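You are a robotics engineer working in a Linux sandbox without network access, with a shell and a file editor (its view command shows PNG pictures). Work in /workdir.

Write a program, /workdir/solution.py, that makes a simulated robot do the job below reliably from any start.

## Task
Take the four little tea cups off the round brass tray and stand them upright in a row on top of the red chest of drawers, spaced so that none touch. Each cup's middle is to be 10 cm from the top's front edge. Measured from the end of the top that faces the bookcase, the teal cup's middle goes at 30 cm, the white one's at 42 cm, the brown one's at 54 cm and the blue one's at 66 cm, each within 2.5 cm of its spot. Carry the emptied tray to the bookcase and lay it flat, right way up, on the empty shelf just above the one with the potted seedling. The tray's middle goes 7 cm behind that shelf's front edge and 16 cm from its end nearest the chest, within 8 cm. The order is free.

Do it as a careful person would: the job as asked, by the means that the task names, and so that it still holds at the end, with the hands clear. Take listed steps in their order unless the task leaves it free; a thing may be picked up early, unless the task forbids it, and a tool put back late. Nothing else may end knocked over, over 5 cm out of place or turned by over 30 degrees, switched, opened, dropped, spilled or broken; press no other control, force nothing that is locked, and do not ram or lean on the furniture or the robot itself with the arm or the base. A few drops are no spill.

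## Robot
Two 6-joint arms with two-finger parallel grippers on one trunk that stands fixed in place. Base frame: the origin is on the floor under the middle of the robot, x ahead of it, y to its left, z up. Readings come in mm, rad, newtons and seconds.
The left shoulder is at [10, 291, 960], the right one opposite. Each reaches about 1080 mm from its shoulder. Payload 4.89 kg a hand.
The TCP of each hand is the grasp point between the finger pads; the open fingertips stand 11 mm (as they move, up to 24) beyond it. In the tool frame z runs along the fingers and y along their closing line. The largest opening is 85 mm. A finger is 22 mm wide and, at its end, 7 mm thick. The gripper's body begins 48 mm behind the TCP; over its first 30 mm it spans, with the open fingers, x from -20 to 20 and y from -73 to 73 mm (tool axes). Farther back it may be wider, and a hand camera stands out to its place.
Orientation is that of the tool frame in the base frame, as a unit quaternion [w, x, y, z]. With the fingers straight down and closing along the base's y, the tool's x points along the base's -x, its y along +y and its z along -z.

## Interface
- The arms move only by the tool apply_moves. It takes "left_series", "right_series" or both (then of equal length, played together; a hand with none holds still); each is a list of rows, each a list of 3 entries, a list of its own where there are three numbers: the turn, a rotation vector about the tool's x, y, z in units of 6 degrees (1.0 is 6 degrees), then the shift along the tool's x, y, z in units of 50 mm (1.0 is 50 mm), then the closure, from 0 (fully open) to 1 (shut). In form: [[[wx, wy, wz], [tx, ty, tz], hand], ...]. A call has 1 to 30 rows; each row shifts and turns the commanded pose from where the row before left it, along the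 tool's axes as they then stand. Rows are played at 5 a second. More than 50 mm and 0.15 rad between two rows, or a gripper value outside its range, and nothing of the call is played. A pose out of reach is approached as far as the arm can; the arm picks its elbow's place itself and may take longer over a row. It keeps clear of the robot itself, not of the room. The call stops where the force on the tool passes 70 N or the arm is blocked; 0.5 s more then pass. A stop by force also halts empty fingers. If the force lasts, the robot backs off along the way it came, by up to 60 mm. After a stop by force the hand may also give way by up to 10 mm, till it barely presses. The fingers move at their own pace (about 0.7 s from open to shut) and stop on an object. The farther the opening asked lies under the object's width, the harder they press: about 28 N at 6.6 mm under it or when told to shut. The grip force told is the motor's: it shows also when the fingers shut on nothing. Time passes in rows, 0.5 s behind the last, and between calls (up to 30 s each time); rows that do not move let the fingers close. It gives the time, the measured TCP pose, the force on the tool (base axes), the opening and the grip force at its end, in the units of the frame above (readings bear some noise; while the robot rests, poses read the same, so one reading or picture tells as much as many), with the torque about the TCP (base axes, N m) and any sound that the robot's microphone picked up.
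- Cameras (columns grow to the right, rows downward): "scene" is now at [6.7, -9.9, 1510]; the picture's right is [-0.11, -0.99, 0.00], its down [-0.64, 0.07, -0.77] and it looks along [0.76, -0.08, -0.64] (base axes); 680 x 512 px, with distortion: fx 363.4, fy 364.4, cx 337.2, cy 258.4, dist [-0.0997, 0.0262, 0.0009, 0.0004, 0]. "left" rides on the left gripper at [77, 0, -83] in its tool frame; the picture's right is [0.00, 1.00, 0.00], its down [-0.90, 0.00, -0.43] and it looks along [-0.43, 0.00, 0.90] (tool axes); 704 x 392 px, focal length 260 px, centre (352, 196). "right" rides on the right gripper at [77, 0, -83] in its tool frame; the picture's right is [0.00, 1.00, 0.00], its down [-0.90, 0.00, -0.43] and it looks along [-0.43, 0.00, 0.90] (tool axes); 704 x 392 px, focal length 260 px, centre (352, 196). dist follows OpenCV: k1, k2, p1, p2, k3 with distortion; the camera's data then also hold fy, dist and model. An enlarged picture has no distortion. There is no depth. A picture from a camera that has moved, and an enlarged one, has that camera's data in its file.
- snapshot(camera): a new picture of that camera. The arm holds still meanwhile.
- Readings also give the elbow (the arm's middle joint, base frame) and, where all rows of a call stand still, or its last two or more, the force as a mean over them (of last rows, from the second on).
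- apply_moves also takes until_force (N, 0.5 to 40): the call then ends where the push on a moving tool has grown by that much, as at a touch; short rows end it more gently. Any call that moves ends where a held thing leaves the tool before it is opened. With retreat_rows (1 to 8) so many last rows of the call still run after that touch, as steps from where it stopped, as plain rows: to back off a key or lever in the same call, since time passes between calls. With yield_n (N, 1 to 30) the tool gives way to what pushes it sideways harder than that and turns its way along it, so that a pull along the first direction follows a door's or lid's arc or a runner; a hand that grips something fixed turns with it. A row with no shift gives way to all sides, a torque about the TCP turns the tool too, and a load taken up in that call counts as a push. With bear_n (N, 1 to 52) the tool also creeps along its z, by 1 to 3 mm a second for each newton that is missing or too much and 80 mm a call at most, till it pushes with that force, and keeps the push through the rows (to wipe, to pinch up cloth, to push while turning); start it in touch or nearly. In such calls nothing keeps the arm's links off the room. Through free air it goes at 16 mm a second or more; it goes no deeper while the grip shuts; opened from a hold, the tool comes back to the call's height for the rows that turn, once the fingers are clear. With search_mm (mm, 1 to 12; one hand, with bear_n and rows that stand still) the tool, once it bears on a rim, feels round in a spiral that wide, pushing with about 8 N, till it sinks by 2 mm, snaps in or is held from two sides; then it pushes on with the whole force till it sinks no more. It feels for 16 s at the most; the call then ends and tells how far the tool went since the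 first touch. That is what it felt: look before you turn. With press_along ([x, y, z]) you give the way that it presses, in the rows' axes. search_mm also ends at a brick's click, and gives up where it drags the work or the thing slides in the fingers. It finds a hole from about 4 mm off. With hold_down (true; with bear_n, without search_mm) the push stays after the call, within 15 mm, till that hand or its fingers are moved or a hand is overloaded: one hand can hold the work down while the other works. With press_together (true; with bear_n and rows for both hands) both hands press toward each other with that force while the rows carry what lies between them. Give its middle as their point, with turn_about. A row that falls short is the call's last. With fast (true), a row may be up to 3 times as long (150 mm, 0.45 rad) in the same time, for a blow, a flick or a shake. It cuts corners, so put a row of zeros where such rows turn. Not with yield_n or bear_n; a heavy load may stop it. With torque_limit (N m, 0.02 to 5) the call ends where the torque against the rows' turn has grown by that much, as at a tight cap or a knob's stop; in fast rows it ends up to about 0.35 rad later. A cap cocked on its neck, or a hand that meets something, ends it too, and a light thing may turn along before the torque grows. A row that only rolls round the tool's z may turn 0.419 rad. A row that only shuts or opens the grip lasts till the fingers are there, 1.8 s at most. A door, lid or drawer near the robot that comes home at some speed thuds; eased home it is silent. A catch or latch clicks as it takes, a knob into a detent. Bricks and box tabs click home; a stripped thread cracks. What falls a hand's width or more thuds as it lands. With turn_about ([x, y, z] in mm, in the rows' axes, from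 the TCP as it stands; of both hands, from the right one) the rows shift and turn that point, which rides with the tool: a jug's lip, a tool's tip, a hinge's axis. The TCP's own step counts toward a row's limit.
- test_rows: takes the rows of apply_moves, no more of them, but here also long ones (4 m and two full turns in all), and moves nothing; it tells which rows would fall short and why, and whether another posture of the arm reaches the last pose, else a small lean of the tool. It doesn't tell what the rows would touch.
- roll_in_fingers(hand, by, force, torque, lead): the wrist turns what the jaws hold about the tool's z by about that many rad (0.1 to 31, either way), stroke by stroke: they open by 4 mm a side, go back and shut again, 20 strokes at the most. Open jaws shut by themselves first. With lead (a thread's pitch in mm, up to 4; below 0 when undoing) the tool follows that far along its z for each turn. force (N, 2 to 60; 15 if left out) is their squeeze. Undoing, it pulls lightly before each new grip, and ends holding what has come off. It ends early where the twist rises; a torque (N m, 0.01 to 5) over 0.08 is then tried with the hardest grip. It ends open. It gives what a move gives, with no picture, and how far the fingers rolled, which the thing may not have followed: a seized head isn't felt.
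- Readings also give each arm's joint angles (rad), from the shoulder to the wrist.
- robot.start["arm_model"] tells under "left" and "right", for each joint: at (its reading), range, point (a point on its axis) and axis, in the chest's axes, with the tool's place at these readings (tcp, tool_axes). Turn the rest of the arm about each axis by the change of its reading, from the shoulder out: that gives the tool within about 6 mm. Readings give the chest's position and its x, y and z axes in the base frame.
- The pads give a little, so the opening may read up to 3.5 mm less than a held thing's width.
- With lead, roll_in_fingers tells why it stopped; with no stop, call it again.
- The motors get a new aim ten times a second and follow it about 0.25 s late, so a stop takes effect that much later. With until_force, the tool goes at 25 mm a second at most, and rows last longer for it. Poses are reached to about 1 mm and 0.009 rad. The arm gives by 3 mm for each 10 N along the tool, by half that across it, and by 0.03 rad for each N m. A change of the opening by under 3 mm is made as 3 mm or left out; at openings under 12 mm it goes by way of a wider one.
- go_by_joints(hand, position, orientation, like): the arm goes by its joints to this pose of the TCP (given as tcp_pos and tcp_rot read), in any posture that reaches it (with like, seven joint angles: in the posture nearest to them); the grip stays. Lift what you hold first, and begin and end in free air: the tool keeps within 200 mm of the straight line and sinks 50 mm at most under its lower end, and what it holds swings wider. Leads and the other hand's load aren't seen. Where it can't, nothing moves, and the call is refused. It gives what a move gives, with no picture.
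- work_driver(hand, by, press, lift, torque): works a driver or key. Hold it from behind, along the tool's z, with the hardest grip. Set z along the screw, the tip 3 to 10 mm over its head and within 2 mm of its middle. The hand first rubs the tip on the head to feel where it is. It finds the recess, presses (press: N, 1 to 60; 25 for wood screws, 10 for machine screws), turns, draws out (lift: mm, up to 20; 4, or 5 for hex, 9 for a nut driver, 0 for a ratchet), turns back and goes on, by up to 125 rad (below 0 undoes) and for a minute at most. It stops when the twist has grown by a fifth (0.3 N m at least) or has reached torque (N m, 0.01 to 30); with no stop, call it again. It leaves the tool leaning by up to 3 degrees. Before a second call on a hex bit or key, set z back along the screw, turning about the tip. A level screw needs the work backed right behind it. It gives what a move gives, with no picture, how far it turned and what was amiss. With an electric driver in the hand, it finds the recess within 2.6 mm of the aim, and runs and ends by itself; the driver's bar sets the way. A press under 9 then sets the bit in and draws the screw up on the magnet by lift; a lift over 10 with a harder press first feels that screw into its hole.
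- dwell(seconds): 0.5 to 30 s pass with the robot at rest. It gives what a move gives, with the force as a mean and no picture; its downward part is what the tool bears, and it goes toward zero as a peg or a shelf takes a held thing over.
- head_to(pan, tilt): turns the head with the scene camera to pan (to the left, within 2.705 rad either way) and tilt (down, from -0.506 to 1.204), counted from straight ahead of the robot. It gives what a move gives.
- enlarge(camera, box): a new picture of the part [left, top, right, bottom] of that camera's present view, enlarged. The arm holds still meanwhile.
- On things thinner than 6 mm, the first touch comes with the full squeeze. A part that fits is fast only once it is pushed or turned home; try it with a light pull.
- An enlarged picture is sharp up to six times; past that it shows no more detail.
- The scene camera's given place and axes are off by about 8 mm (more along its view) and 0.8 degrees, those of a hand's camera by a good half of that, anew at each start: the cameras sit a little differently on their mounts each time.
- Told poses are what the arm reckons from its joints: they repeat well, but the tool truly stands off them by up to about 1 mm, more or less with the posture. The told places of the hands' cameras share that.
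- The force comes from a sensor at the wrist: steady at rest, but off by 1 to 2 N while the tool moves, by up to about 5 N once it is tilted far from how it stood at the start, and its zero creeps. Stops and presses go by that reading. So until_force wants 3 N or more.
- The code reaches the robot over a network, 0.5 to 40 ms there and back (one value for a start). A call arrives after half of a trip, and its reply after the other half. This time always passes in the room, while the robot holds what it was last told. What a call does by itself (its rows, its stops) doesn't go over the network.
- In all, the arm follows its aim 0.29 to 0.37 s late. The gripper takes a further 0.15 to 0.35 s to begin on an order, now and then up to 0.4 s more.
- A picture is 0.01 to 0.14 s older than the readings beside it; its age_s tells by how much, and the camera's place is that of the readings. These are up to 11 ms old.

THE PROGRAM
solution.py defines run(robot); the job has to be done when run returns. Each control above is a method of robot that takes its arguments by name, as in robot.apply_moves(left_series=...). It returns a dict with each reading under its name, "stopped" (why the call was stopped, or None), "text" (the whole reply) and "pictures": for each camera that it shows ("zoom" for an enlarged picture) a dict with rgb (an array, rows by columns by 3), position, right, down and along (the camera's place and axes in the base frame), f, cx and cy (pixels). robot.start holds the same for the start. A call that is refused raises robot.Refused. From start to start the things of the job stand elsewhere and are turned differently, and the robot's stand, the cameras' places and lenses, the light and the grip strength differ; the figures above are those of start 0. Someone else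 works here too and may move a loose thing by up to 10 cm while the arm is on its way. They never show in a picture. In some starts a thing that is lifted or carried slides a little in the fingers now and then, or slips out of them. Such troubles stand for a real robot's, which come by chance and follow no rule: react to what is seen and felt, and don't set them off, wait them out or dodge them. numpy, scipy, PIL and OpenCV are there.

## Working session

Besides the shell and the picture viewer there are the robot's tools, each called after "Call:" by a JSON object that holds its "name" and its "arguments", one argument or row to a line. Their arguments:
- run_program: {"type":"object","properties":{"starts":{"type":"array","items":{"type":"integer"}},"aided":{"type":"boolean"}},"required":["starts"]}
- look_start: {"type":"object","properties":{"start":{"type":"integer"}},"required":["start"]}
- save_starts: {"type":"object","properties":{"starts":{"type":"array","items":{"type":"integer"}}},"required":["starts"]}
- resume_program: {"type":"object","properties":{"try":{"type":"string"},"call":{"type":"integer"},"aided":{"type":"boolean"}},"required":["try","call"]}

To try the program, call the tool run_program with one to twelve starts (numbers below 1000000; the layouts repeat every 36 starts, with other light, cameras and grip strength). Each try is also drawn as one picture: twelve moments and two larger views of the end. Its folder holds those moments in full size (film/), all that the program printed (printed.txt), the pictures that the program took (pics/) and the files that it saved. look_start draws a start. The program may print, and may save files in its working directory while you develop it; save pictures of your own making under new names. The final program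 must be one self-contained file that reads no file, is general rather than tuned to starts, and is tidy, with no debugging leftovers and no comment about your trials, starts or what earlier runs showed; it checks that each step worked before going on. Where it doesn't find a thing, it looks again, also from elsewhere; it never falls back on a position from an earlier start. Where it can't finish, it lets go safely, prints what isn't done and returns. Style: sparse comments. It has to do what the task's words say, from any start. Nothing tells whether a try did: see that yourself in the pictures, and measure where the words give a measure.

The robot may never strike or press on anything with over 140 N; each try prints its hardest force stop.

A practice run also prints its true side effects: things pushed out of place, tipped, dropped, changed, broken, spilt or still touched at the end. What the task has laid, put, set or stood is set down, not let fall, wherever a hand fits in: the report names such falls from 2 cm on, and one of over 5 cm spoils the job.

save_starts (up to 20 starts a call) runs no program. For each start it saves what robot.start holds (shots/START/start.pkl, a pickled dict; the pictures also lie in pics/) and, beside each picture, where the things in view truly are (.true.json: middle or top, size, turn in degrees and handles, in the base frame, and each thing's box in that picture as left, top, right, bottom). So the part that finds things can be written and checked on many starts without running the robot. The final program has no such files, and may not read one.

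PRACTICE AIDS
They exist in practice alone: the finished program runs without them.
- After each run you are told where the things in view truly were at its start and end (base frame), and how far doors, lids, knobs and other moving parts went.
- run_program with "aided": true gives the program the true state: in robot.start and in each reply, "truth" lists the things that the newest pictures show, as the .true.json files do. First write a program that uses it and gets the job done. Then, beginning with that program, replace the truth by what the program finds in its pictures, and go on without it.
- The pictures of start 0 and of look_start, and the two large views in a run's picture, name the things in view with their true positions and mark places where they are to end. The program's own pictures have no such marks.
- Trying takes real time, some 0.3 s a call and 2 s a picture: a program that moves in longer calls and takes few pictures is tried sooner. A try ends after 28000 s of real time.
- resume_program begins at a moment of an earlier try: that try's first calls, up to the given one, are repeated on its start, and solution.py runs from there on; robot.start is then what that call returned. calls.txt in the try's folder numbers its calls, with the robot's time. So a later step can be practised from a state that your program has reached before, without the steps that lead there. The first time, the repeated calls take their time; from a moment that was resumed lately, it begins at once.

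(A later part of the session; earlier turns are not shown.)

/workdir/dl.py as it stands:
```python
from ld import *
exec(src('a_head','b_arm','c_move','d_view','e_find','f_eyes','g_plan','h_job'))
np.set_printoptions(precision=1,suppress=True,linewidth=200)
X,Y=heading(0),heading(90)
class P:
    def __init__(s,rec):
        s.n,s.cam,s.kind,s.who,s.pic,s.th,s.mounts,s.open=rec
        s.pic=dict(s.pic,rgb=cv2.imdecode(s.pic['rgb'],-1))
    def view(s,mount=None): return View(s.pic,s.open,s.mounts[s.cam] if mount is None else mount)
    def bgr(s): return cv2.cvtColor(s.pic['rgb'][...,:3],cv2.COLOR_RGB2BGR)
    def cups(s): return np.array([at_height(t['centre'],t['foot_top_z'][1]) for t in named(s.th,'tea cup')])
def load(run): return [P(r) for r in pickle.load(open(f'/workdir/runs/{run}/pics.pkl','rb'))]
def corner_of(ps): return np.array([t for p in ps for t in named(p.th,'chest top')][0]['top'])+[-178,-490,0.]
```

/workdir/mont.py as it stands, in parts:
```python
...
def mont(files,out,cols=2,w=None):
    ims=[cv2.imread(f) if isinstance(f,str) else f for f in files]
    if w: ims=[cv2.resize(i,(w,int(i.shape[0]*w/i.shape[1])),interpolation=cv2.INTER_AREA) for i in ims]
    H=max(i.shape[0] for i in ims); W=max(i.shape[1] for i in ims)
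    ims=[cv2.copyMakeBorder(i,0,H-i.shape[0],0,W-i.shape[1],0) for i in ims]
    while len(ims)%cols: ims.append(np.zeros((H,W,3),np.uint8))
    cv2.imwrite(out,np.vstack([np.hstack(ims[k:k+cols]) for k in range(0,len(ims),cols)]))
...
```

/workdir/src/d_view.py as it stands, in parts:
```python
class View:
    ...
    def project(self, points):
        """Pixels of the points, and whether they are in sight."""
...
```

Call:
{"name": "run_program", "arguments": {
  "starts": [2,6,11,15],
  "aided": true
}}

```text
start 2: the program ran to its end; ended at 310 s after 186 calls; force stops 0; side effects: none; picture: runs/012_start2/film.png
truly, at the start (base frame, mm): tea cup middle [660.0, -218.0, 976.0], turned 168.0 degrees; apothecary chest top top [817.0, 200.0, 950.0], turned -90.0 degrees; tea cup middle [734.0, -225.0, 976.0], turned 168.0 degrees; tea cup middle [657.0, -132.0, 976.0], turned 168.0 degrees; tea cup middle [742.0, -140.0, 976.0], turned 168.0 degrees; offering tray middle [716.0, -168.0, 959.0], turned 168.0 degrees; bookcase fourth shelf top [842.0, -740.0, 1140.0], turned -90.0 degrees
truly, at the end (base frame, mm): tea cup middle [738.0, 369.0, 971.0], turned 163.0 degrees; apothecary chest top top [817.0, 200.0, 950.0], turned -90.0 degrees; tea cup middle [737.0, 250.0, 971.0], turned 178.0 degrees; tea cup middle [736.0, 130.0, 971.0], turned 164.0 degrees; tea cup middle [738.0, 10.0, 971.0], turned 178.0 degrees; offering tray middle [776.0, -518.0, 1149.0], turned 155.0 degrees
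truly, parts that move: apothecary chest odds drawer slides from 0 (shut) to 230 (open) mm: 0 at the start, 0 to 0 on the way, 0 at the end; apothecary chest gifts drawer slides from 0 (shut) to 230 (open) mm: 0 at the start, 0 to 0 on the way, 0 at the end; apothecary chest keys drawer slides from 0 (shut) to 230 (open) mm: 0 at the start, 0 to 0 on the way, 0 at the end; apothecary chest tickets drawer slides from 0 (shut) to 230 (open) mm: 0 at the start, 0 to 0 on the way, 0 at the end; apothecary chest polish drawer slides from 0 (shut) to 230 (open) mm: 0 at the start, 0 to 0 on the way, 0 at the end; apothecary chest letters drawer slides from 0 (shut) to 230 (open) mm: 0 at the start, 0 to 0 on the way, 0 at the end; apothecary chest resins drawer slides from 0 (shut) to 230 (open) mm: 0 at the start, 0 to 0 on the way, 0 at the end; apothecary chest holders drawer slides from 0 (shut) to 230 (open) mm: 0 at the start, 0 to 0 on the way, 0 at the end
Done.

start 6: the program ran to its end; ended at 314 s after 184 calls; force stops 0; side effects: none; picture: runs/012_start6/film.png
truly, at the start (base frame, mm): tea cup middle [755.0, -215.0, 976.0], turned -158.0 degrees; apothecary chest top top [867.0, 250.0, 950.0], turned -90.0 degrees; tea cup middle [820.0, -179.0, 976.0], turned -157.0 degrees; tea cup middle [703.0, -146.0, 976.0], turned -157.0 degrees; tea cup middle [778.0, -104.0, 976.0], turned -157.0 degrees; offering tray middle [772.0, -142.0, 959.0], turned -157.0 degrees; bookcase fourth shelf top [892.0, -690.0, 1140.0], turned -90.0 degrees
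truly, at the end (base frame, mm): tea cup middle [785.0, 416.0, 971.0], turned -128.0 degrees; apothecary chest top top [867.0, 250.0, 950.0], turned -90.0 degrees; tea cup middle [785.0, 297.0, 971.0], turned -148.0 degrees; tea cup middle [787.0, 176.0, 971.0], turned -157.0 degrees; tea cup middle [789.0, 56.0, 971.0], turned -157.0 degrees; offering tray middle [827.0, -473.0, 1149.0], turned -165.0 degrees
truly, parts that move: apothecary chest odds drawer slides from 0 (shut) to 230 (open) mm: 0 at the start, 0 to 0 on the way, 0 at the end; apothecary chest gifts drawer slides from 0 (shut) to 230 (open) mm: 0 at the start, 0 to 0 on the way, 0 at the end; apothecary chest keys drawer slides from 0 (shut) to 230 (open) mm: 0 at the start, 0 to 0 on the way, 0 at the end; apothecary chest tickets drawer slides from 0 (shut) to 230 (open) mm: 0 at the start, 0 to 0 on the way, 0 at the end; apothecary chest polish drawer slides from 0 (shut) to 230 (open) mm: 0 at the start, 0 to 0 on the way, 0 at the end; apothecary chest letters drawer slides from 0 (shut) to 230 (open) mm: 0 at the start, 0 to 0 on the way, 0 at the end; apothecary chest holders drawer slides from 0 (shut) to 230 (open) mm: 0 at the start, 0 to 0 on the way, 0 at the end; apothecary chest incense drawer slides from 0 (shut) to 230 (open) mm: 0 at the start, 0 to 0 on the way, 0 at the end
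Done.

start 11: the program ran to its end; ended at 345 s after 205 calls; force stops 0; side effects: none; picture: runs/012_start11/film.png
truly, at the start (base frame, mm): tea cup middle [596.0, -176.0, 976.0], turned 90.0 degrees; apothecary chest top top [767.0, 150.0, 950.0], turned -90.0 degrees; tea cup middle [605.0, -250.0, 976.0], turned 90.0 degrees; tea cup middle [680.0, -155.0, 976.0], turned 90.0 degrees; tea cup middle [690.0, -240.0, 976.0], turned 90.0 degrees; offering tray middle [657.0, -220.0, 959.0], turned 90.0 degrees; bookcase fourth shelf top [792.0, -790.0, 1140.0], turned -90.0 degrees
truly, at the end (base frame, mm): tea cup middle [687.0, 317.0, 971.0], turned 89.0 degrees; apothecary chest top top [767.0, 150.0, 950.0], turned -90.0 degrees; tea cup middle [689.0, 198.0, 971.0], turned 90.0 degrees; tea cup middle [689.0, 79.0, 971.0], turned 91.0 degrees; tea cup middle [688.0, -42.0, 971.0], turned 130.0 degrees; offering tray middle [723.0, -575.0, 1149.0], turned 77.0 degrees; brass water pot middle [675.0, 560.0, 1011.0], turned 90.0 degrees; apothecary chest letters drawer middle [717.0, 504.0, 847.0], slid to 0.0 (shut 0.0, open 230.0); apothecary chest polish drawer middle [717.0, 268.0, 847.0], slid to 0.0 (shut 0.0, open 230.0); apothecary chest cones drawer middle [717.0, 504.0, 708.0], slid to 0.0 (shut 0.0, open 230.0); book middle [768.0, -473.0, 920.0], turned 0.0 degrees; book middle [764.0, -515.0, 910.0], turned 0.0 degrees; book middle [775.0, -434.0, 901.0], turned 0.0 degrees
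truly, parts that move: apothecary chest letters drawer slides from 0 (shut) to 230 (open) mm: 0 at the start, 0 to 0 on the way, 0 at the end; apothecary chest polish drawer slides from 0 (shut) to 230 (open) mm: 0 at the start, 0 to 0 on the way, 0 at the end; apothecary chest cones drawer slides from 0 (shut) to 230 (open) mm: 0 at the start, 0 to 0 on the way, 0 at the end; apothecary chest odds drawer slides from 0 (shut) to 230 (open) mm: 0 at the start, 0 to 0 on the way, 0 at the end; apothecary chest gifts drawer slides from 0 (shut) to 230 (open) mm: 0 at the start, 0 to 0 on the way, 0 at the end; apothecary chest keys drawer slides from 0 (shut) to 230 (open) mm: 0 at the start, 0 to 0 on the way, 0 at the end; apothecary chest tickets drawer slides from 0 (shut) to 230 (open) mm: 0 at the start, 0 to 0 on the way, 0 at the end; apothecary chest resins drawer slides from 0 (shut) to 230 (open) mm: 0 at the start, 0 to 0 on the way, 0 at the end
Done.

start 15: the program ran to its end; ended at 306 s after 182 calls; force stops 0; side effects: none; picture: runs/012_start15/film.png
truly, at the start (base frame, mm): tea cup middle [646.0, -26.0, 976.0], turned 90.0 degrees; apothecary chest top top [817.0, 300.0, 950.0], turned -90.0 degrees; tea cup middle [655.0, -100.0, 976.0], turned 90.0 degrees; tea cup middle [730.0, -5.0, 976.0], turned 90.0 degrees; tea cup middle [740.0, -90.0, 976.0], turned 90.0 degrees; offering tray middle [707.0, -70.0, 959.0], turned 90.0 degrees; bookcase fourth shelf top [842.0, -640.0, 1140.0], turned -90.0 degrees
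truly, at the end (base frame, mm): tea cup middle [735.0, 469.0, 971.0], turned 102.0 degrees; apothecary chest top top [817.0, 300.0, 950.0], turned -90.0 degrees; tea cup middle [734.0, 344.0, 971.0], turned 79.0 degrees; tea cup middle [736.0, 229.0, 971.0], turned 86.0 degrees; tea cup middle [737.0, 108.0, 971.0], turned 63.0 degrees; offering tray middle [783.0, -421.0, 1149.0], turned 78.0 degrees; apothecary chest polish drawer middle [767.0, 418.0, 847.0], slid to 0.0 (shut 0.0, open 230.0)
truly, parts that move: apothecary chest polish drawer slides from 0 (shut) to 230 (open) mm: 0 at the start, 0 to 0 on the way, 0 at the end; apothecary chest odds drawer slides from 0 (shut) to 230 (open) mm: 0 at the start, 0 to 0 on the way, 0 at the end; apothecary chest gifts drawer slides from 0 (shut) to 230 (open) mm: 0 at the start, 0 to 0 on the way, 0 at the end; apothecary chest keys drawer slides from 0 (shut) to 230 (open) mm: 0 at the start, 0 to 0 on the way, 0 at the end; apothecary chest tickets drawer slides from 0 (shut) to 230 (open) mm: 0 at the start, 0 to 0 on the way, 0 at the end; apothecary chest letters drawer slides from 0 (shut) to 230 (open) mm: 0 at the start, 0 to 0 on the way, 0 at the end; apothecary chest resins drawer slides from 0 (shut) to 230 (open) mm: 0 at the start, 0 to 0 on the way, 0 at the end; apothecary chest incense drawer slides from 0 (shut) to 230 (open) mm: 0 at the start, 0 to 0 on the way, 0 at the end
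Done.
```

```bash
cd /workdir && for s in 2 6 11 15; do echo "== $s"; grep '^#' runs/012_start$s/dev.txt | grep -v '^# seen {' | cut -c1-260; done
```

```text
== 2
# mounts {'scene': array([-1.5,  0.4,  1.6, -0. , -0. , -0. ]), 'left': array([ 1.8, -3.5, -4.5,  0. ,  0. ,  0. ]), 'right': array([0., 0., 0., 0., 0., 0.])} res 0.58 0.16 6
# chest [ 637.9 -290.5  949.5] 0.06 346.0 24
# chest err [-1.1 -0.5 -0.5]
# seen err {'blue': array([0.7, 0.9]), 'teal': array([ 0.2, -0.5]), 'brown': array([0.1, 0.5]), 'white': array([ 1. , -0.3])} [ 0.9 -0.1]
# shelf [ 78.1 -67.9 189.4] [0.62, 0.45] res [(np.float64(0.58), 6), (np.float64(0.71), 6)]
# shelf err [-1.   1.6 -1.1]
# seen err {'blue': array([-0.9,  1. ]), 'teal': array([-1.8, -0.2]), 'brown': array([-1.6,  0.8]), 'white': array([-0.9, -0.2])} [-0.7  0.2]
# move Move(colour='white', hand='left', pick=Pose(p=array([ 656.1, -132.2,  992.5]), az=-50, tilt=0, roll=0.0), drop=Pose(p=array([737.5, 129.6, 987.5]), az=-50, tilt=0, roll=0.0))
# seen err {'blue': array([-0.9,  0.9]), 'teal': array([-1.7, -0.2]), 'brown': array([-1.6,  0.7]), 'white': array([-0.7, -0.2])} [-0.4  0. ]
# move Move(colour='teal', hand='left', pick=Pose(p=array([ 740.8, -141.1,  992.6]), az=-60, tilt=12, roll=0.0), drop=Pose(p=array([738.3,   8.8, 987.6]), az=-50, tilt=12, roll=0.0))
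# seen err {'blue': array([-0.8,  1. ]), 'brown': array([-1.6,  0.8]), 'teal': array([-0.8,  0.8]), 'white': array([-0.5, -0.2])} [-1.4  0.4]
# move Move(colour='blue', hand='left', pick=Pose(p=array([ 660. , -217.7,  992.6]), az=-40, tilt=12, roll=0.0), drop=Pose(p=array([738.1, 369. , 987.6]), az=-40, tilt=12, roll=0.0))
# seen err {'brown': array([-1.5,  0.7]), 'teal': array([-0.9,  0.8]), 'white': array([-0.6, -0.2]), 'blue': array([-0.5, -0.3])} [-2.3  0.6]
# move Move(colour='brown', hand='left', pick=Pose(p=array([ 733.7, -225.7,  992.9]), az=-50, tilt=22, roll=0.0), drop=Pose(p=array([738.8, 248.4, 987.9]), az=-40, tilt=22, roll=0.0))
# seen err {'teal': array([-0.8,  0.8]), 'white': array([-0.6, -0.2]), 'blue': array([-0.4, -0.2]), 'brown': array([-0.5,  1.1])} [-2.3  0.4]
# move None
# tray err [-2.5  0.1]
# seen err {'teal': array([-0.9,  0.9]), 'white': array([-0.5, -0.2]), 'blue': array([-0.5, -0.2]), 'brown': array([-0.5,  1.1])} [-2.5  0.5]
# move None
# tray err [-2.8  0.4]
# seen err {'teal': array([-0.8,  0.8]), 'white': array([-0.6, -0.1]), 'blue': array([-0.3, -0.2]), 'brown': array([-0.4,  1.1])} [-2.5  1.5]
# move None
# cpu 23 sim 310.3 calls 186 pics 63
== 6
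# mounts {'scene': array([-1.7,  1.7, -1. ,  0. , -0. , -0. ]), 'left': array([-4.6,  3.1,  4.7, -0. , -0. , -0. ]), 'right': array([0., 0., 0., 0., 0., 0.])} res 0.84 0.19 6
# chest [ 691.5 -244.7  949.9] 0.6 346.0 20
# chest err [ 2.5 -4.7 -0.1]
# seen err {'blue': array([-1.8,  0.4]), 'teal': array([-1.3, -0.5]), 'brown': array([-1.6,  0.5]), 'white': array([-0. , -0.5])} [-2.2  0.1]
# shelf [ 69.7 -65.3 189.6] [0.72, 0.51] res [(np.float64(0.84), 6), (np.float64(0.65), 6)]
# shelf err [-5.8  0.  -0.5]
# seen err {'blue': array([-4.1,  1.5]), 'teal': array([-4.3,  0.8]), 'brown': array([-4.2,  1.8]), 'white': array([-2.7,  0.5])} [-5.1  1.4]
# move Move(colour='white', hand='left', pick=Pose(p=array([ 701.2, -145.9,  993. ]), az=-20, tilt=12, roll=0.0), drop=Pose(p=array([788., 176., 988.]), az=-20, tilt=12, roll=0.0))
# seen err {'blue': array([-4.1,  1.5]), 'teal': array([-4.3,  0.8]), 'brown': array([-4.2,  1.9]), 'white': array([-3.8, -0.9])} [-5.   1.4]
# move Move(colour='teal', hand='left', pick=Pose(p=array([ 774.5, -103.9,  993. ]), az=-40, tilt=12, roll=0.0), drop=Pose(p=array([789.1,  55.7, 988. ]), az=-40, tilt=12, roll=0.0))
# seen err {'blue': array([-4.2,  1.4]), 'brown': array([-4.2,  1.8]), 'teal': array([-4.6,  0.1]), 'white': array([-3.6, -0.8])} [-5.   1.2]
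# move Move(colour='blue', hand='left', pick=Pose(p=array([ 753.7, -213.6,  993.8]), az=-180, tilt=-35, roll=0.0), drop=Pose(p=array([787. , 417.8, 988.8]), az=-150, tilt=-35, roll=0.0))
# seen err {'brown': array([-4.2,  1.8]), 'teal': array([-4.6,  0.1]), 'white': array([-3.7, -0.9]), 'blue': array([-4.5, -0.6])} [-5.1  1.3]
# move Move(colour='brown', hand='left', pick=Pose(p=array([ 816.8, -179.9,  993.8]), az=110, tilt=-35, roll=0.0), drop=Pose(p=array([786.8, 293.6, 988.8]), az=110, tilt=-35, roll=0.0))
# seen err {'teal': array([-4.7,  0. ]), 'white': array([-3.9, -1. ]), 'blue': array([-4.4, -0.6]), 'brown': array([-4.7, -0.8])} [-4.5  1.3]
# move None
# tray err [-2.9  0.6]
# seen err {'teal': array([-4.7,  0. ]), 'white': array([-3.9, -1. ]), 'blue': array([-4.5, -0.6]), 'brown': array([-4.8, -0.8])} [-3.4  1. ]
# move None
# tray err [-5.8  1.5]
# seen err {'teal': array([-4.5,  0. ]), 'white': array([-3.6, -0.8]), 'blue': array([-4.4, -0.5]), 'brown': array([-4.7, -0.7])} [-6.1  4.9]
# move None
# cpu 16 sim 313.9 calls 184 pics 61
== 11
# mounts {'scene': array([ 3.3,  2.7, -3.4, -0. ,  0. ,  0. ]), 'left': array([-4.1, -0.3,  5.3, -0. ,  0. , -0. ]), 'right': array([0., 0., 0., 0., 0., 0.])} res 0.39 0.14 6
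# chest [ 588.4 -341.4  949.7] -0.02 348.0 12
# chest err [-0.6 -1.4 -0.3]
# seen err {'blue': array([0.3, 0.6]), 'teal': array([-0.2,  0.5]), 'brown': array([-0.1,  0.9]), 'white': array([0.2, 0.2])} [-0.7  0.7]
# shelf [ 75.  -72.  190.3] [0.76, 0.63] res [(np.float64(0.39), 6), (np.float64(0.79), 6)]
# shelf err [-3.6 -3.4  0. ]
# seen err {'blue': array([-0.9,  0.8]), 'teal': array([-2.3,  1. ]), 'brown': array([-1.6,  1.5]), 'white': array([-1.5,  0.2])} [-2.5  1.1]
# move Move(colour='blue', hand='left', pick=Pose(p=array([ 595.1, -175.2,  992.7]), az=-120, tilt=0, roll=0.0), drop=Pose(p=array([688.6, 318.6, 987.7]), az=-120, tilt=0, roll=0.0))
# seen err {'teal': array([-2.3,  1. ]), 'brown': array([-1.6,  1.5]), 'white': array([-1.5,  0.2]), 'blue': array([-2.2, -0. ])} [-2.4  1.2]
# move Move(colour='white', hand='left', pick=Pose(p=array([ 678.2, -155.8,  992.9]), az=-110, tilt=12, roll=0.0), drop=Pose(p=array([688.2,  77.6, 987.9]), az=-110, tilt=12, roll=0.0))
# seen err {'teal': array([-2.3,  1. ]), 'brown': array([-1.6,  1.5]), 'white': array([-1.7,  0.5]), 'blue': array([-2.2, -0.1])} [-1.6  0.8]
# move Move(colour='brown', hand='left', pick=Pose(p=array([ 604.2, -249.2,  992.9]), az=-40, tilt=12, roll=0.0), drop=Pose(p=array([689.3, 197.9, 987.9]), az=-40, tilt=12, roll=0.0))
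# seen err {'teal': array([-2.4,  1.1]), 'white': array([-1.6,  0.5]), 'blue': array([-2.1, -0. ]), 'brown': array([-2.6,  1.4])} [-1.5  0.9]
# move Move(colour='teal', hand='left', pick=Pose(p=array([ 687.9, -240.8,  993.1]), az=-80, tilt=22, roll=0.0), drop=Pose(p=array([689.9, -42.6, 988.1]), az=-40, tilt=22, roll=0.0))
# seen err {'teal': array([-1.9,  1.8]), 'white': array([-1.9,  0.3]), 'blue': array([-2.2, -0.1]), 'brown': array([-2.7,  1.4])} [-1.5  0.8]
# move Move(colour='white', hand='left', pick=Pose(p=array([749.1,  39.3, 987.7]), az=-180, tilt=0, roll=0.0), drop=Pose(p=array([688.5,  78.6, 987.7]), az=-180, tilt=0, roll=0.0))
# seen err {'teal': array([-1.8,  1.8]), 'white': array([-1.2, -0.2]), 'blue': array([-2.3, -0.1]), 'brown': array([-2.8,  1.4])} [-1.2  0.7]
# move None
# tray err [-1.9  0. ]
# seen err {'teal': array([-1.7,  1.7]), 'white': array([-1.2, -0.3]), 'blue': array([-2.2, -0.1]), 'brown': array([-2.6,  1.4])} [-1.6  1.1]
# move None
# tray err [-3.3  0.9]
# seen err {'teal': array([-1.7,  1.8]), 'white': array([-1.2, -0.3]), 'blue': array([-2.1, -0.1]), 'brown': array([-2.6,  1.4])} [-3.6  2.2]
# move None
# cpu 18 sim 345.0 calls 205 pics 67
== 15
# mounts {'scene': array([-3.4, -0.6, -2.9,  0. , -0. , -0. ]), 'left': array([-0. ,  2.9,  7.1, -0. , -0. , -0. ]), 'right': array([0., 0., 0., 0., 0., 0.])} res 0.51 0.18 6
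# chest [ 638.1 -192.   950. ] 0.28 350.0 20
# chest err [-0.9 -2.   0. ]
# seen err {'blue': array([-0.1,  0.3]), 'teal': array([0.6, 0.8]), 'brown': array([0.4, 0.4]), 'white': array([0.3, 1.1])} [0.5 0.5]
# shelf [ 84.3 -67.6 185.3] [0.73, 0.54] res [(np.float64(0.51), 6), (np.float64(0.63), 6)]
# shelf err [ 5.5  0.4 -4.6]
# seen err {'teal': array([-2.4,  2. ]), 'blue': array([-1.9,  1. ]), 'brown': array([-1.9,  1.7]), 'white': array([-2. ,  1.5])} [-1.   1.4]
# move Move(colour='white', hand='left', pick=Pose(p=array([728. ,  -3.5, 993. ]), az=-120, tilt=0, roll=0.0), drop=Pose(p=array([736.1, 228.5, 988. ]), az=-120, tilt=0, roll=0.0))
# seen err {'blue': array([-1.9,  1. ]), 'teal': array([-2.4,  2. ]), 'brown': array([-1.9,  1.7]), 'white': array([-1.7,  0.6])} [-1.5  1.5]
# move Move(colour='blue', hand='left', pick=Pose(p=array([644.1, -25. , 993. ]), az=-100, tilt=0, roll=0.0), drop=Pose(p=array([734.9, 468.5, 988. ]), az=-100, tilt=0, roll=0.0))
# seen err {'teal': array([-2.3,  2. ]), 'brown': array([-1.7,  1.7]), 'white': array([-1.7,  0.7]), 'blue': array([-2.3, -0.3])} [-3.   1.6]
# move Move(colour='brown', hand='left', pick=Pose(p=array([653.3, -98.3, 993. ]), az=-180, tilt=0, roll=0.0), drop=Pose(p=array([735.5, 348.5, 988. ]), az=170, tilt=0, roll=0.0))
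# seen err {'teal': array([-2.4,  2. ]), 'white': array([-1.8,  0.5]), 'blue': array([-2.2, -0.3]), 'brown': array([-1.5,  0.9])} [-3.   1.7]
# move Move(colour='teal', hand='left', pick=Pose(p=array([737.5, -89. , 993.1]), az=-100, tilt=12, roll=0.0), drop=Pose(p=array([736. , 107.7, 988.1]), az=-130, tilt=12, roll=0.0))
# seen err {'teal': array([-1.3,  1.6]), 'white': array([-1.8,  0.5]), 'blue': array([-2.3, -0.3]), 'brown': array([-1.6,  0.9])} [-3.   1.7]
# move None
# tray err [0.9 1.5]
# seen err {'teal': array([-1.4,  1.6]), 'white': array([-1.6,  0.7]), 'blue': array([-2.3, -0.4]), 'brown': array([-1.5,  0.8])} [-3.8  1.1]
# move None
# tray err [-3.1  0.6]
# seen err {'teal': array([-1.4,  1.6]), 'white': array([-1.8,  0.5]), 'blue': array([-2.3, -0.3]), 'brown': array([-1.5,  0.9])} [-5.4  4. ]
# move None
# cpu 15 sim 306.2 calls 182 pics 60
```

View /workdir/runs/012_start11/film.png

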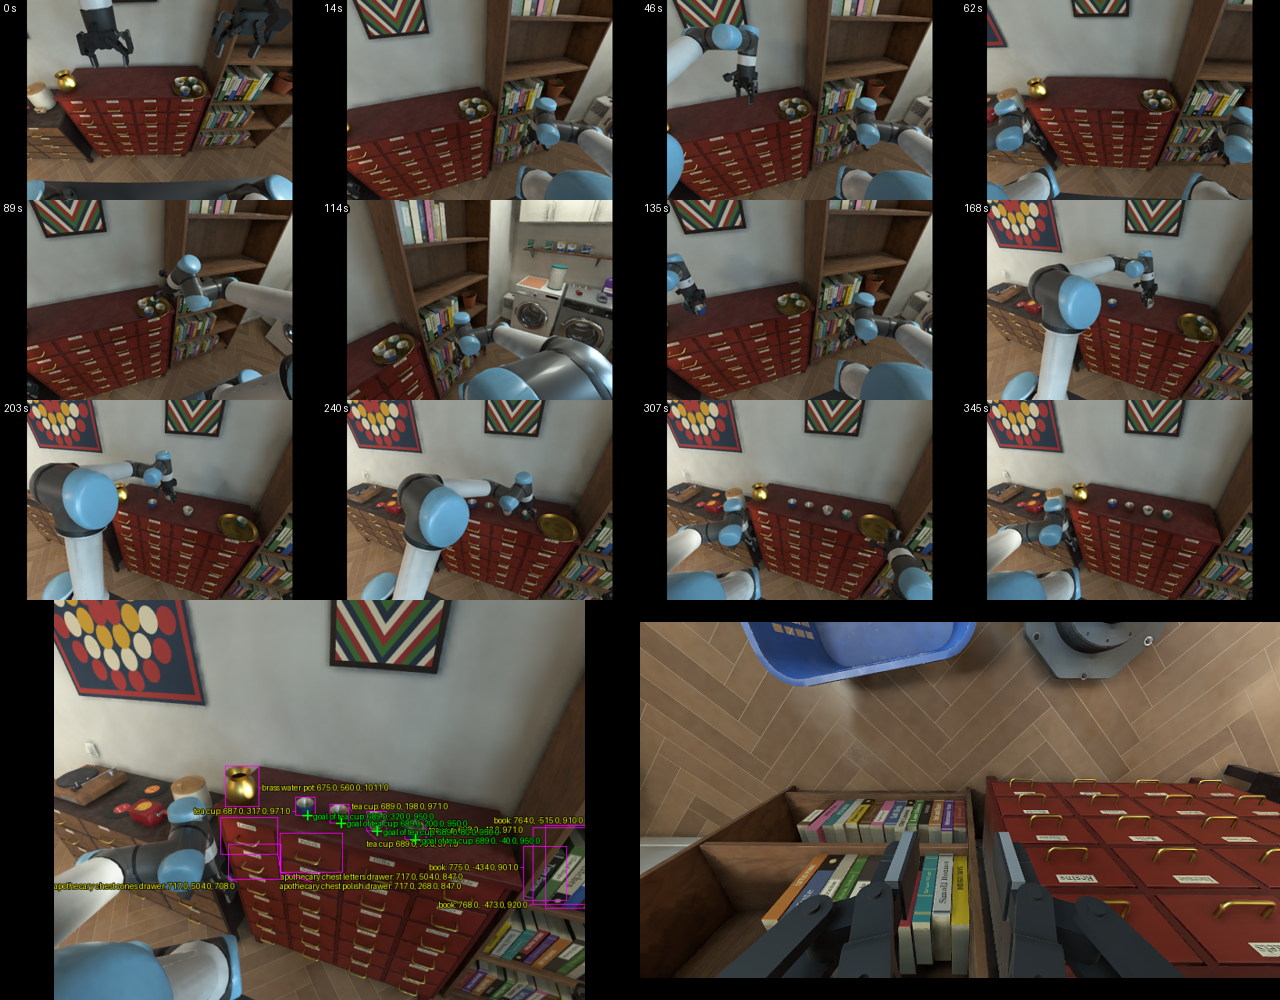

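```bash
cd /workdir && grep -n "" runs/012_start11/dev.txt | sed -n '128,175p' | cut -c1-330; cat runs/012_start11/printed.txt
```

```text
128:# seen {'teal': array([ 688., -239.,  998.]), 'white': array([686.,  77., 993.]), 'blue': array([685., 317., 993.]), 'brown': array([686., 199., 993.])} [ 656. -219.  950.]
129:# seen err {'teal': array([-2.4,  1.1]), 'white': array([-1.6,  0.5]), 'blue': array([-2.1, -0. ]), 'brown': array([-2.6,  1.4])} [-1.5  0.9]
130:# move Move(colour='teal', hand='left', pick=Pose(p=array([ 687.9, -240.8,  993.1]), az=-80, tilt=22, roll=0.0), drop=Pose(p=array([689.9, -42.6, 988.1]), az=-40, tilt=22, roll=0.0))
131:130 222.8 left 20 ['move_cup', 'travel'] [688.5, -241.3, 1080.3] F [0.1, -1.4, 1.1] T [0.22, 0.08, -0.04] w 76.4 0.1  
132:131 223.7 left 1 ['move_cup', 'line'] [687.9, -240.5, 1083.1] F [-0.1, -0.9, 1.3] T [0.19, 0.03, -0.03] w 76.4 0.1  
133:132 223.7 snapshot left ['move_cup', 'look'] [('cup', [687, 317, 971], 0), ('cup', [689, 198, 971], 0), ('cup', [688, 77, 971], 0), ('cup', [690, -240, 976], 0), ('ray', [657, -220, 959], 0)]
134:133 224.9 left 2 ['move_cup', 'line'] [691.0, -241.8, 1033.8] F [0.2, -1.2, 1.0] T [0.24, 0.08, -0.04] w 76.4 0.0  
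135:134 224.9 snapshot left ['move_cup', 'look'] [('cup', [687, 317, 971], 0), ('cup', [689, 198, 971], 0), ('cup', [688, 77, 971], 0), ('cup', [690, -240, 976], 0), ('ray', [657, -220, 959], 0)]
136:135 225.8 left 1 ['move_cup', 'line'] [690.2, -239.8, 1023.1] F [0.2, -1.2, 1.5] T [0.26, 0.06, -0.04] w 76.4 0.1  
137:136 227.8 left 5 ['move_cup', 'line'] [690.8, -241.3, 992.8] F [0.0, -1.3, 1.7] T [0.28, 0.05, -0.02] w 76.4 0.0  
138:137 229.2 left 1 ['move_cup', 'jaws'] [690.9, -241.3, 993.1] F [0.3, -1.3, 2.3] T [0.27, 0.02, -0.02] w 60.5 30.7  
139:138 230.9 left 5 ['move_cup', 'carry'] [689.9, -241.5, 1018.2] F [0.1, -1.4, 0.7] T [0.24, 0.05, -0.04] w 60.5 30.6  
140:139 234.0 left 12 ['move_cup', 'carry'] [690.0, -42.2, 1043.1] F [-0.2, -0.3, 0.8] T [0.13, 0.04, 0.0] w 60.5 30.2  
141:140 236.5 left 9 ['move_cup', 'set_down', 'line'] [690.2, -42.2, 1000.8] F [0.2, -0.4, 1.4] T [0.16, 0.15, 0.01] w 60.5 30.1  
142:141 238.6 left 11 ['move_cup', 'set_down', 'line'] [689.3, -42.5, 988.0] F [0.1, -0.3, 2.9] T [0.08, 0.11, 0.01] w 60.5 30.3 stopped in row 8 (left hand): the force on the tool changed by as much as was asked; the commanded pose now lies on the row's line, as far along as the tool got 
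143:142 239.9 left 1 ['move_cup', 'set_down', 'jaws'] [689.3, -42.5, 988.0] F [-0.2, 0.1, 2.1] T [0.1, 0.07, -0.01] w 85.3 0.1  
144:143 241.4 left 4 ['move_cup', 'line'] [689.2, -42.4, 1067.9] F [0.2, -0.2, 1.2] T [0.08, 0.09, -0.04] w 85.3 0.0  
145:144 245.3 left 16 ['look_over', 'park', 'travel'] [329.1, 438.0, 897.8] F [-0.2, 0.2, 0.4] T [0.0, -0.01, -0.02] w 85.3 0.0  
146:146 246.8 enlarge scene ['see_tray', 'zoom', 'enlarge'] [('cup', [687, 317, 971], 0), ('cup', [689, 198, 971], 0), ('cup', [751, 39, 971], 0), ('cup', [688, -42, 971], 0), ('ray', [657, -220, 959], 0)]
147:148 248.1 enlarge scene ['look_over', 'zoom', 'enlarge'] [('cup', [687, 317, 971], 0), ('cup', [689, 198, 971], 0), ('cup', [751, 39, 971], 0), ('cup', [688, -42, 971], 0), ('ray', [657, -220, 959], 0)]
148:150 249.4 enlarge scene ['look_over', 'zoom', 'enlarge'] [('cup', [687, 317, 971], 0), ('cup', [689, 198, 971], 0), ('cup', [751, 39, 971], 0), ('cup', [688, -42, 971], 0), ('ray', [657, -220, 959], 0)]
149:# seen {'teal': array([686., -40., 993.]), 'white': array([749.,  39., 993.]), 'blue': array([685., 317., 993.]), 'brown': array([686., 199., 993.])} [ 656. -219.  950.]
150:# seen err {'teal': array([-1.9,  1.8]), 'white': array([-1.9,  0.3]), 'blue': array([-2.2, -0.1]), 'brown': array([-2.7,  1.4])} [-1.5  0.8]
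151:# move Move(colour='white', hand='left', pick=Pose(p=array([749.1,  39.3, 987.7]), az=-180, tilt=0, roll=0.0), drop=Pose(p=array([688.5,  78.6, 987.7]), az=-180, tilt=0, roll=0.0))
152:151 256.0 left 27 ['move_cup', 'travel'] [748.2, 37.9, 1074.9] F [-0.3, 0.2, 0.4] T [-0.03, -0.02, -0.02] w 75.9 0.0  
153:152 256.9 left 1 ['move_cup', 'line'] [749.5, 39.6, 1078.0] F [0.0, -0.1, 0.1] T [0.01, 0.02, -0.03] w 75.9 0.0  
154:153 256.9 snapshot left ['move_cup', 'look'] [('cup', [687, 317, 971], 0), ('cup', [689, 198, 971], 0), ('cup', [751, 39, 971], 0), ('cup', [688, -42, 971], 0), ('ray', [657, -220, 959], 0)]
155:154 258.1 left 2 ['move_cup', 'line'] [750.3, 39.0, 1028.5] F [-0.3, 0.4, 0.9] T [-0.06, 0.0, -0.01] w 75.9 0.1  
156:155 258.1 snapshot left ['move_cup', 'look'] [('cup', [687, 317, 971], 0), ('cup', [689, 198, 971], 0), ('cup', [751, 39, 971], 0), ('cup', [688, -42, 971], 0), ('ray', [657, -220, 959], 0)]
157:156 259.0 left 1 ['move_cup', 'line'] [751.3, 39.1, 1017.6] F [0.2, -0.1, 0.8] T [0.02, 0.02, -0.02] w 75.9 0.0  
158:157 260.9 left 5 ['move_cup', 'line'] [750.3, 39.8, 987.0] F [-0.3, 0.3, 0.6] T [-0.04, -0.03, 0.0] w 75.9 0.1  
159:158 262.4 left 1 ['move_cup', 'jaws'] [750.2, 39.9, 987.4] F [-0.7, 0.1, 1.5] T [0.02, -0.05, -0.01] w 61.3 35.1  
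160:159 264.1 left 5 ['move_cup', 'carry'] [750.9, 38.8, 1012.4] F [0.1, 0.2, -0.6] T [-0.04, 0.04, -0.03] w 61.3 34.3  
161:160 266.2 left 7 ['move_cup', 'carry'] [688.6, 78.6, 1042.6] F [0.3, 0.3, 0.4] T [-0.03, 0.05, -0.04] w 61.3 34.8  
162:161 268.7 left 9 ['move_cup', 'set_down', 'line'] [688.6, 78.6, 999.9] F [0.0, 0.0, -0.1] T [0.01, 0.01, -0.02] w 61.3 34.5  
163:162 270.8 left 11 ['move_cup', 'set_down', 'line'] [688.8, 78.7, 987.3] F [-0.4, 0.2, 1.6] T [-0.02, -0.04, -0.02] w 61.3 35.1 stopped in row 8 (left hand): the force on the tool changed by as much as was asked; the commanded pose now lies on the row's line, as far along as the tool got 
164:163 272.1 left 1 ['move_cup', 'set_down', 'jaws'] [688.8, 78.7, 987.3] F [-0.1, 0.2, 0.9] T [-0.02, 0.01, 0.0] w 84.8 0.0  
165:164 273.6 left 4 ['move_cup', 'line'] [688.4, 78.5, 1067.4] F [-0.3, 0.0, 0.1] T [0.0, -0.01, -0.03] w 84.8 0.0  
166:165 279.5 left 26 ['look_over', 'park', 'travel'] [330.0, 439.1, 900.6] F [0.2, -0.1, 1.0] T [0.04, 0.04, -0.05] w 84.8 0.1  
167:167 281.0 enlarge scene ['see_tray', 'zoom', 'enlarge'] [('cup', [687, 317, 971], 0), ('cup', [689, 198, 971], 0), ('cup', [689, 79, 971], 0), ('cup', [688, -42, 971], 0), ('ray', [657, -220, 959], 0)]
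168:169 282.3 enlarge scene ['look_over', 'zoom', 'enlarge'] [('cup', [687, 317, 971], 0), ('cup', [689, 198, 971], 0), ('cup', [689, 79, 971], 0), ('cup', [688, -42, 971], 0), ('ray', [657, -220, 959], 0)]
169:171 283.6 enlarge scene ['look_over', 'zoom', 'enlarge'] [('cup', [687, 317, 971], 0), ('cup', [689, 198, 971], 0), ('cup', [689, 79, 971], 0), ('cup', [688, -42, 971], 0), ('ray', [657, -220, 959], 0)]
170:# seen {'teal': array([686., -40., 993.]), 'white': array([688.,  79., 993.]), 'blue': array([685., 317., 993.]), 'brown': array([686., 199., 993.])} [ 656. -219.  950.]
171:# seen err {'teal': array([-1.8,  1.8]), 'white': array([-1.2, -0.2]), 'blue': array([-2.3, -0.1]), 'brown': array([-2.8,  1.4])} [-1.2  0.7]
172:# move None
173:172 286.4 right 10 ['draw_tray', 'travel'] [586.0, -218.7, 1065.6] F [0.1, 0.4, -0.9] T [-0.06, -0.03, 0.0] w 40.0 0.0  
174:173 286.4 snapshot right ['new', 'confirm_tray', 'look'] [('cup', [687, 317, 971], 0), ('cup', [689, 198, 971], 0), ('cup', [689, 79, 971], 0), ('cup', [688, -42, 971], 0), ('ray', [657, -220, 959], 0)]
175:# tray err [-1.9  0. ]
Done.
```

```bash
cd /workdir && ls -la --time-style=full-iso solution.py runs/012_start*/dev.txt runs/012_start*/film.png; cat fake.py t_fake.py ld.py; cat t10.py | head -60
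```

```text
-rw-r--r-- 1 agent agent   32199 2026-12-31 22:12:54.580907231 +0000 runs/012_start11/dev.txt
-rw-r--r-- 1 agent agent 1538622 1970-01-01 00:00:00.000000000 +0000 runs/012_start11/film.png
-rw-r--r-- 1 agent agent   28546 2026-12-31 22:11:31.276903717 +0000 runs/012_start15/dev.txt
-rw-r--r-- 1 agent agent 1602552 1970-01-01 00:00:00.000000000 +0000 runs/012_start15/film.png
-rw-r--r-- 1 agent agent   29500 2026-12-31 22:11:39.400904060 +0000 runs/012_start2/dev.txt
-rw-r--r-- 1 agent agent 1560776 1970-01-01 00:00:00.000000000 +0000 runs/012_start2/film.png
-rw-r--r-- 1 agent agent   29083 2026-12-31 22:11:37.996904001 +0000 runs/012_start6/dev.txt
-rw-r--r-- 1 agent agent 1587554 1970-01-01 00:00:00.000000000 +0000 runs/012_start6/film.png
-rw-r--r-- 1 agent agent   54957 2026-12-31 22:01:49.904879196 +0000 solution.py
import pickle, json, numpy as np
from scipy.spatial.transform import Rotation
class Fake:
    def __init__(s, n):
        s.start = pickle.load(open(f'/workdir/shots/{n}/start.pkl','rb'))
        s.start['truth'] = json.load(open(f'/workdir/shots/{n}/pics/000_right.true.json'))['things']
        s.st = dict(s.start); s.rows = 0
    def apply_moves(s, **kw):
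        s.st = dict(s.st)
        for h in ('left','right'):
            if h+'_series' in kw:
                w,x,y,z = s.st[h+'_tcp_rot']; R = Rotation.from_quat([x,y,z,w]); p = np.array(s.st[h+'_tcp_pos'])
                for t,sh,g in kw[h+'_series']:
                    p = p + R.apply(np.array(sh)*50); R = R*Rotation.from_rotvec(np.array(t)*np.radians(6)); s.rows += 1
                x,y,z,w = R.as_quat(); s.st[h+'_tcp_rot']=[w,x,y,z]; s.st[h+'_tcp_pos']=list(p)
        return s.st
    def head_to(s, **kw): return s.st
    def snapshot(s, camera): return s.start
    def enlarge(s, camera, box): return dict(s.start, pictures={'zoom':None})
from ld import *
exec(src('a_head','b_arm','c_move','d_view','e_find','f_eyes','g_plan','h_job'))
from fake import Fake
import json
np.set_printoptions(precision=0,suppress=True)
def truth(n):
    th={};cups={}
    for c in ('scene','left','right'):
        for t in json.load(open(f'/workdir/shots/{n}/pics/000_{c}.true.json'))['things']:
            th[t['name']]=t
            if t['name']=='tea cup': cups[tuple(t['centre'])]=at_height(t['centre'],998)
    return np.array(th['apothecary chest top']['top'])+[-178,-490,0.], at_height(th['offering tray']['centre'],950), list(cups.values())
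X,Y=heading(0),heading(90)
if __name__=='__main__':
  for n in map(int,sys.argv[1:]) if sys.argv[1:] else range(36):
    t0=time.time()
    r=Fake(n); r.start['stopped']=None; r.st['stopped']=None
    j=Job(r); b=j.body; corner,tray,cups=truth(n); out=[n,corner[:2]]
    try:
        for h in b.arms: b.park(h)
        b.chest,b.depth=Ledge(at_height([corner[0]-20,tray[1]-400],950),X,Y),370
        b.shelf=Ledge(tray-135*Y-80*X,X,-Y)
        ps=list(j.eyes.tour('left',tray+48*UP,240,5)); out.append([(p.az,p.tilt) for p in ps] if len(ps)<5 or n<2 else 5)
        out.append(len(list(j.eyes.tour('left',tray+420*Y,340,2)))); b.park('left')
        b.chest,b.depth=Ledge(corner,X,Y),350; b.shelf=Ledge(b.chest.point(-35,15),X,-Y)
        j.tray=tray; j.cups=dict(zip(GLAZES,cups)); j.keep_clear()
        ps=list(j.eyes.tour('right',tray+48*UP,240,5)); out.append([(p.az,p.tilt) for p in ps]); b.park('right')
        target=b.chest.point(-260,50,205); got=[]
        for tilt,turn in ((30, 20), (55, -25), (85, 10)):
            poses=(vantage(target,turn+more,tilt,d) for more in (0,-15,15,-30,30,-45) for d in (320,260))
            pose=next((p for p in poses if b.clearance('right',[p])>30 and b.route('right',p)),None)
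            got.append(pose and pose.az)
            if pose: b.travel('right',pose)
        out.append(got); b.park('right')
        b.shelf=Ledge(corner+[76,-70,190],X,-Y)
        mv=[]
        for _ in range(8):
            m=j.next_move()
            if not m: break
            j.keep_clear(m.colour); b.travel(m.hand,m.pick.moved(90*UP)); b.aim[m.hand]=m.drop.moved(80*UP); b.play(m.hand,between(m.pick.moved(90*UP),b.aim[m.hand]))
            mv.append((m.hand[0],m.pick.tilt,round(b.room(finger_points(m.pick,76))))); j.cups[m.colour]=m.drop.backed(5).p; b.park(m.hand)
        out.append(mv); out.append(j.misplaced()); j.keep_clear()
        hook=Pose(tray-70*X+26*UP,0,15); out.append(round(b.clearance("right",[hook],False))); b.travel('right',hook.moved(90*UP)); b.park('right')
        tray[0]=corner[0]+58
        b.travel('right',tray_grip(tray,0).backed(60).moved(80*UP)); out.append(round(b.clearance('right',[tray_grip(tray,0),tray_grip(tray,0).backed(60)])))
        path=tray_path(b,'right',tray,0); out.append(path and (min(p.az for p in path),max(p.az for p in path),path[-1].az,b.clearance('right',path)//1))
        b.line('right',tray_grip(tray,0)); b.play('right',path); b.line('right',path[-1].moved(-50*UP).backed(70)); out.append(b.clearance('right',[b.aim['right']])//1); b.travel('right',b.aim['right'].moved(100*UP)); b.park('right')
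    except Exception as e: out.append(repr(e))
    print(*out,'%.0fs'%(time.time()-t0),flush=True)
import pickle,glob,time,sys,os
from mont import mont
def src(*names):
    return ''.join(open(f'/workdir/src/{n}.py').read() for n in names)
def data(pattern='runs/010_start*'):
    for d in sorted(glob.glob('/workdir/'+pattern),key=lambda d:int(d.split('start')[-1])):
        log,things=pickle.load(open(d+'/log.pkl','rb'))
        yield int(d.split('start')[-1]),log,things
def named(things,n): return [t for t in things if n in t['name']]
from dl import *
ps=load(sys.argv[1]); ims=[]
for cam in ('left','right'):
    z=[p for p in ps if p.cam==cam and p.kind=='enlarge']
    cups=z[0].cups(); obs=[]
    for p in z:
        v=p.view(np.zeros(6)); r=v.slide(np.array(find_rims(v,cups.mean(0),135,1.12)),998)
        r=r[linear_sum_assignment(cdist(cups,r))[1]]; obs.append((v,v.project(r)[0])); ims.append(p.bgr())
    def res(x):
        out=[]
        for v,px in obs:
            v.remount(x[:6]); out.append((v.project(cups+x[6:].reshape(4,3))[0]-px)*250/v.focal)
        return np.r_[np.ravel(out),x[6:]/2]
    r=least_squares(res,np.zeros(18),x_scale='jac'); print(cam,r.x[:3],np.degrees(r.x[3:6]),r.x[6:]); print(r.fun[:-12].reshape(-1,8)); print([(p.pic['age_s'],p.pic['rgb'].shape) for p in z])
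mont(ims,'pics/m.png',5,w=380)
```

```bash
cd /workdir && cat > t12.py <<'E'
from dl import *
ims=[]
for run in sys.argv[1:]:
    ps=load(run); c=corner_of(ps)
    sel=[p for p in ps if 'survey_shelf' in p.who and p.kind=='snapshot' and 'calibrate' not in p.who and 'look_over' not in p.who]
    cal=[p for p in ps if p.cam=='right' and p.kind=='snapshot' and 'calibrate' in p.who]
    for p in sel+cal[:4]:
        v=p.view(sel[-1].mounts[p.cam]); im=p.bgr().copy()
        for q in ([78,-70,190],[78,-70,0],[78,-70,400],[70,-50,0],[70,-50,400],[78,-400,190]):
            uv,s=v.project(c+np.array([q],float))
            if s[0]: cv2.circle(im,tuple(uv[0].astype(int)),2,(0,255,0),-1)
        ims.append(im)
mont(ims,'pics/m.png',3,w=560)
E
python t12.py 012_start2
```

```text
(no output)
```

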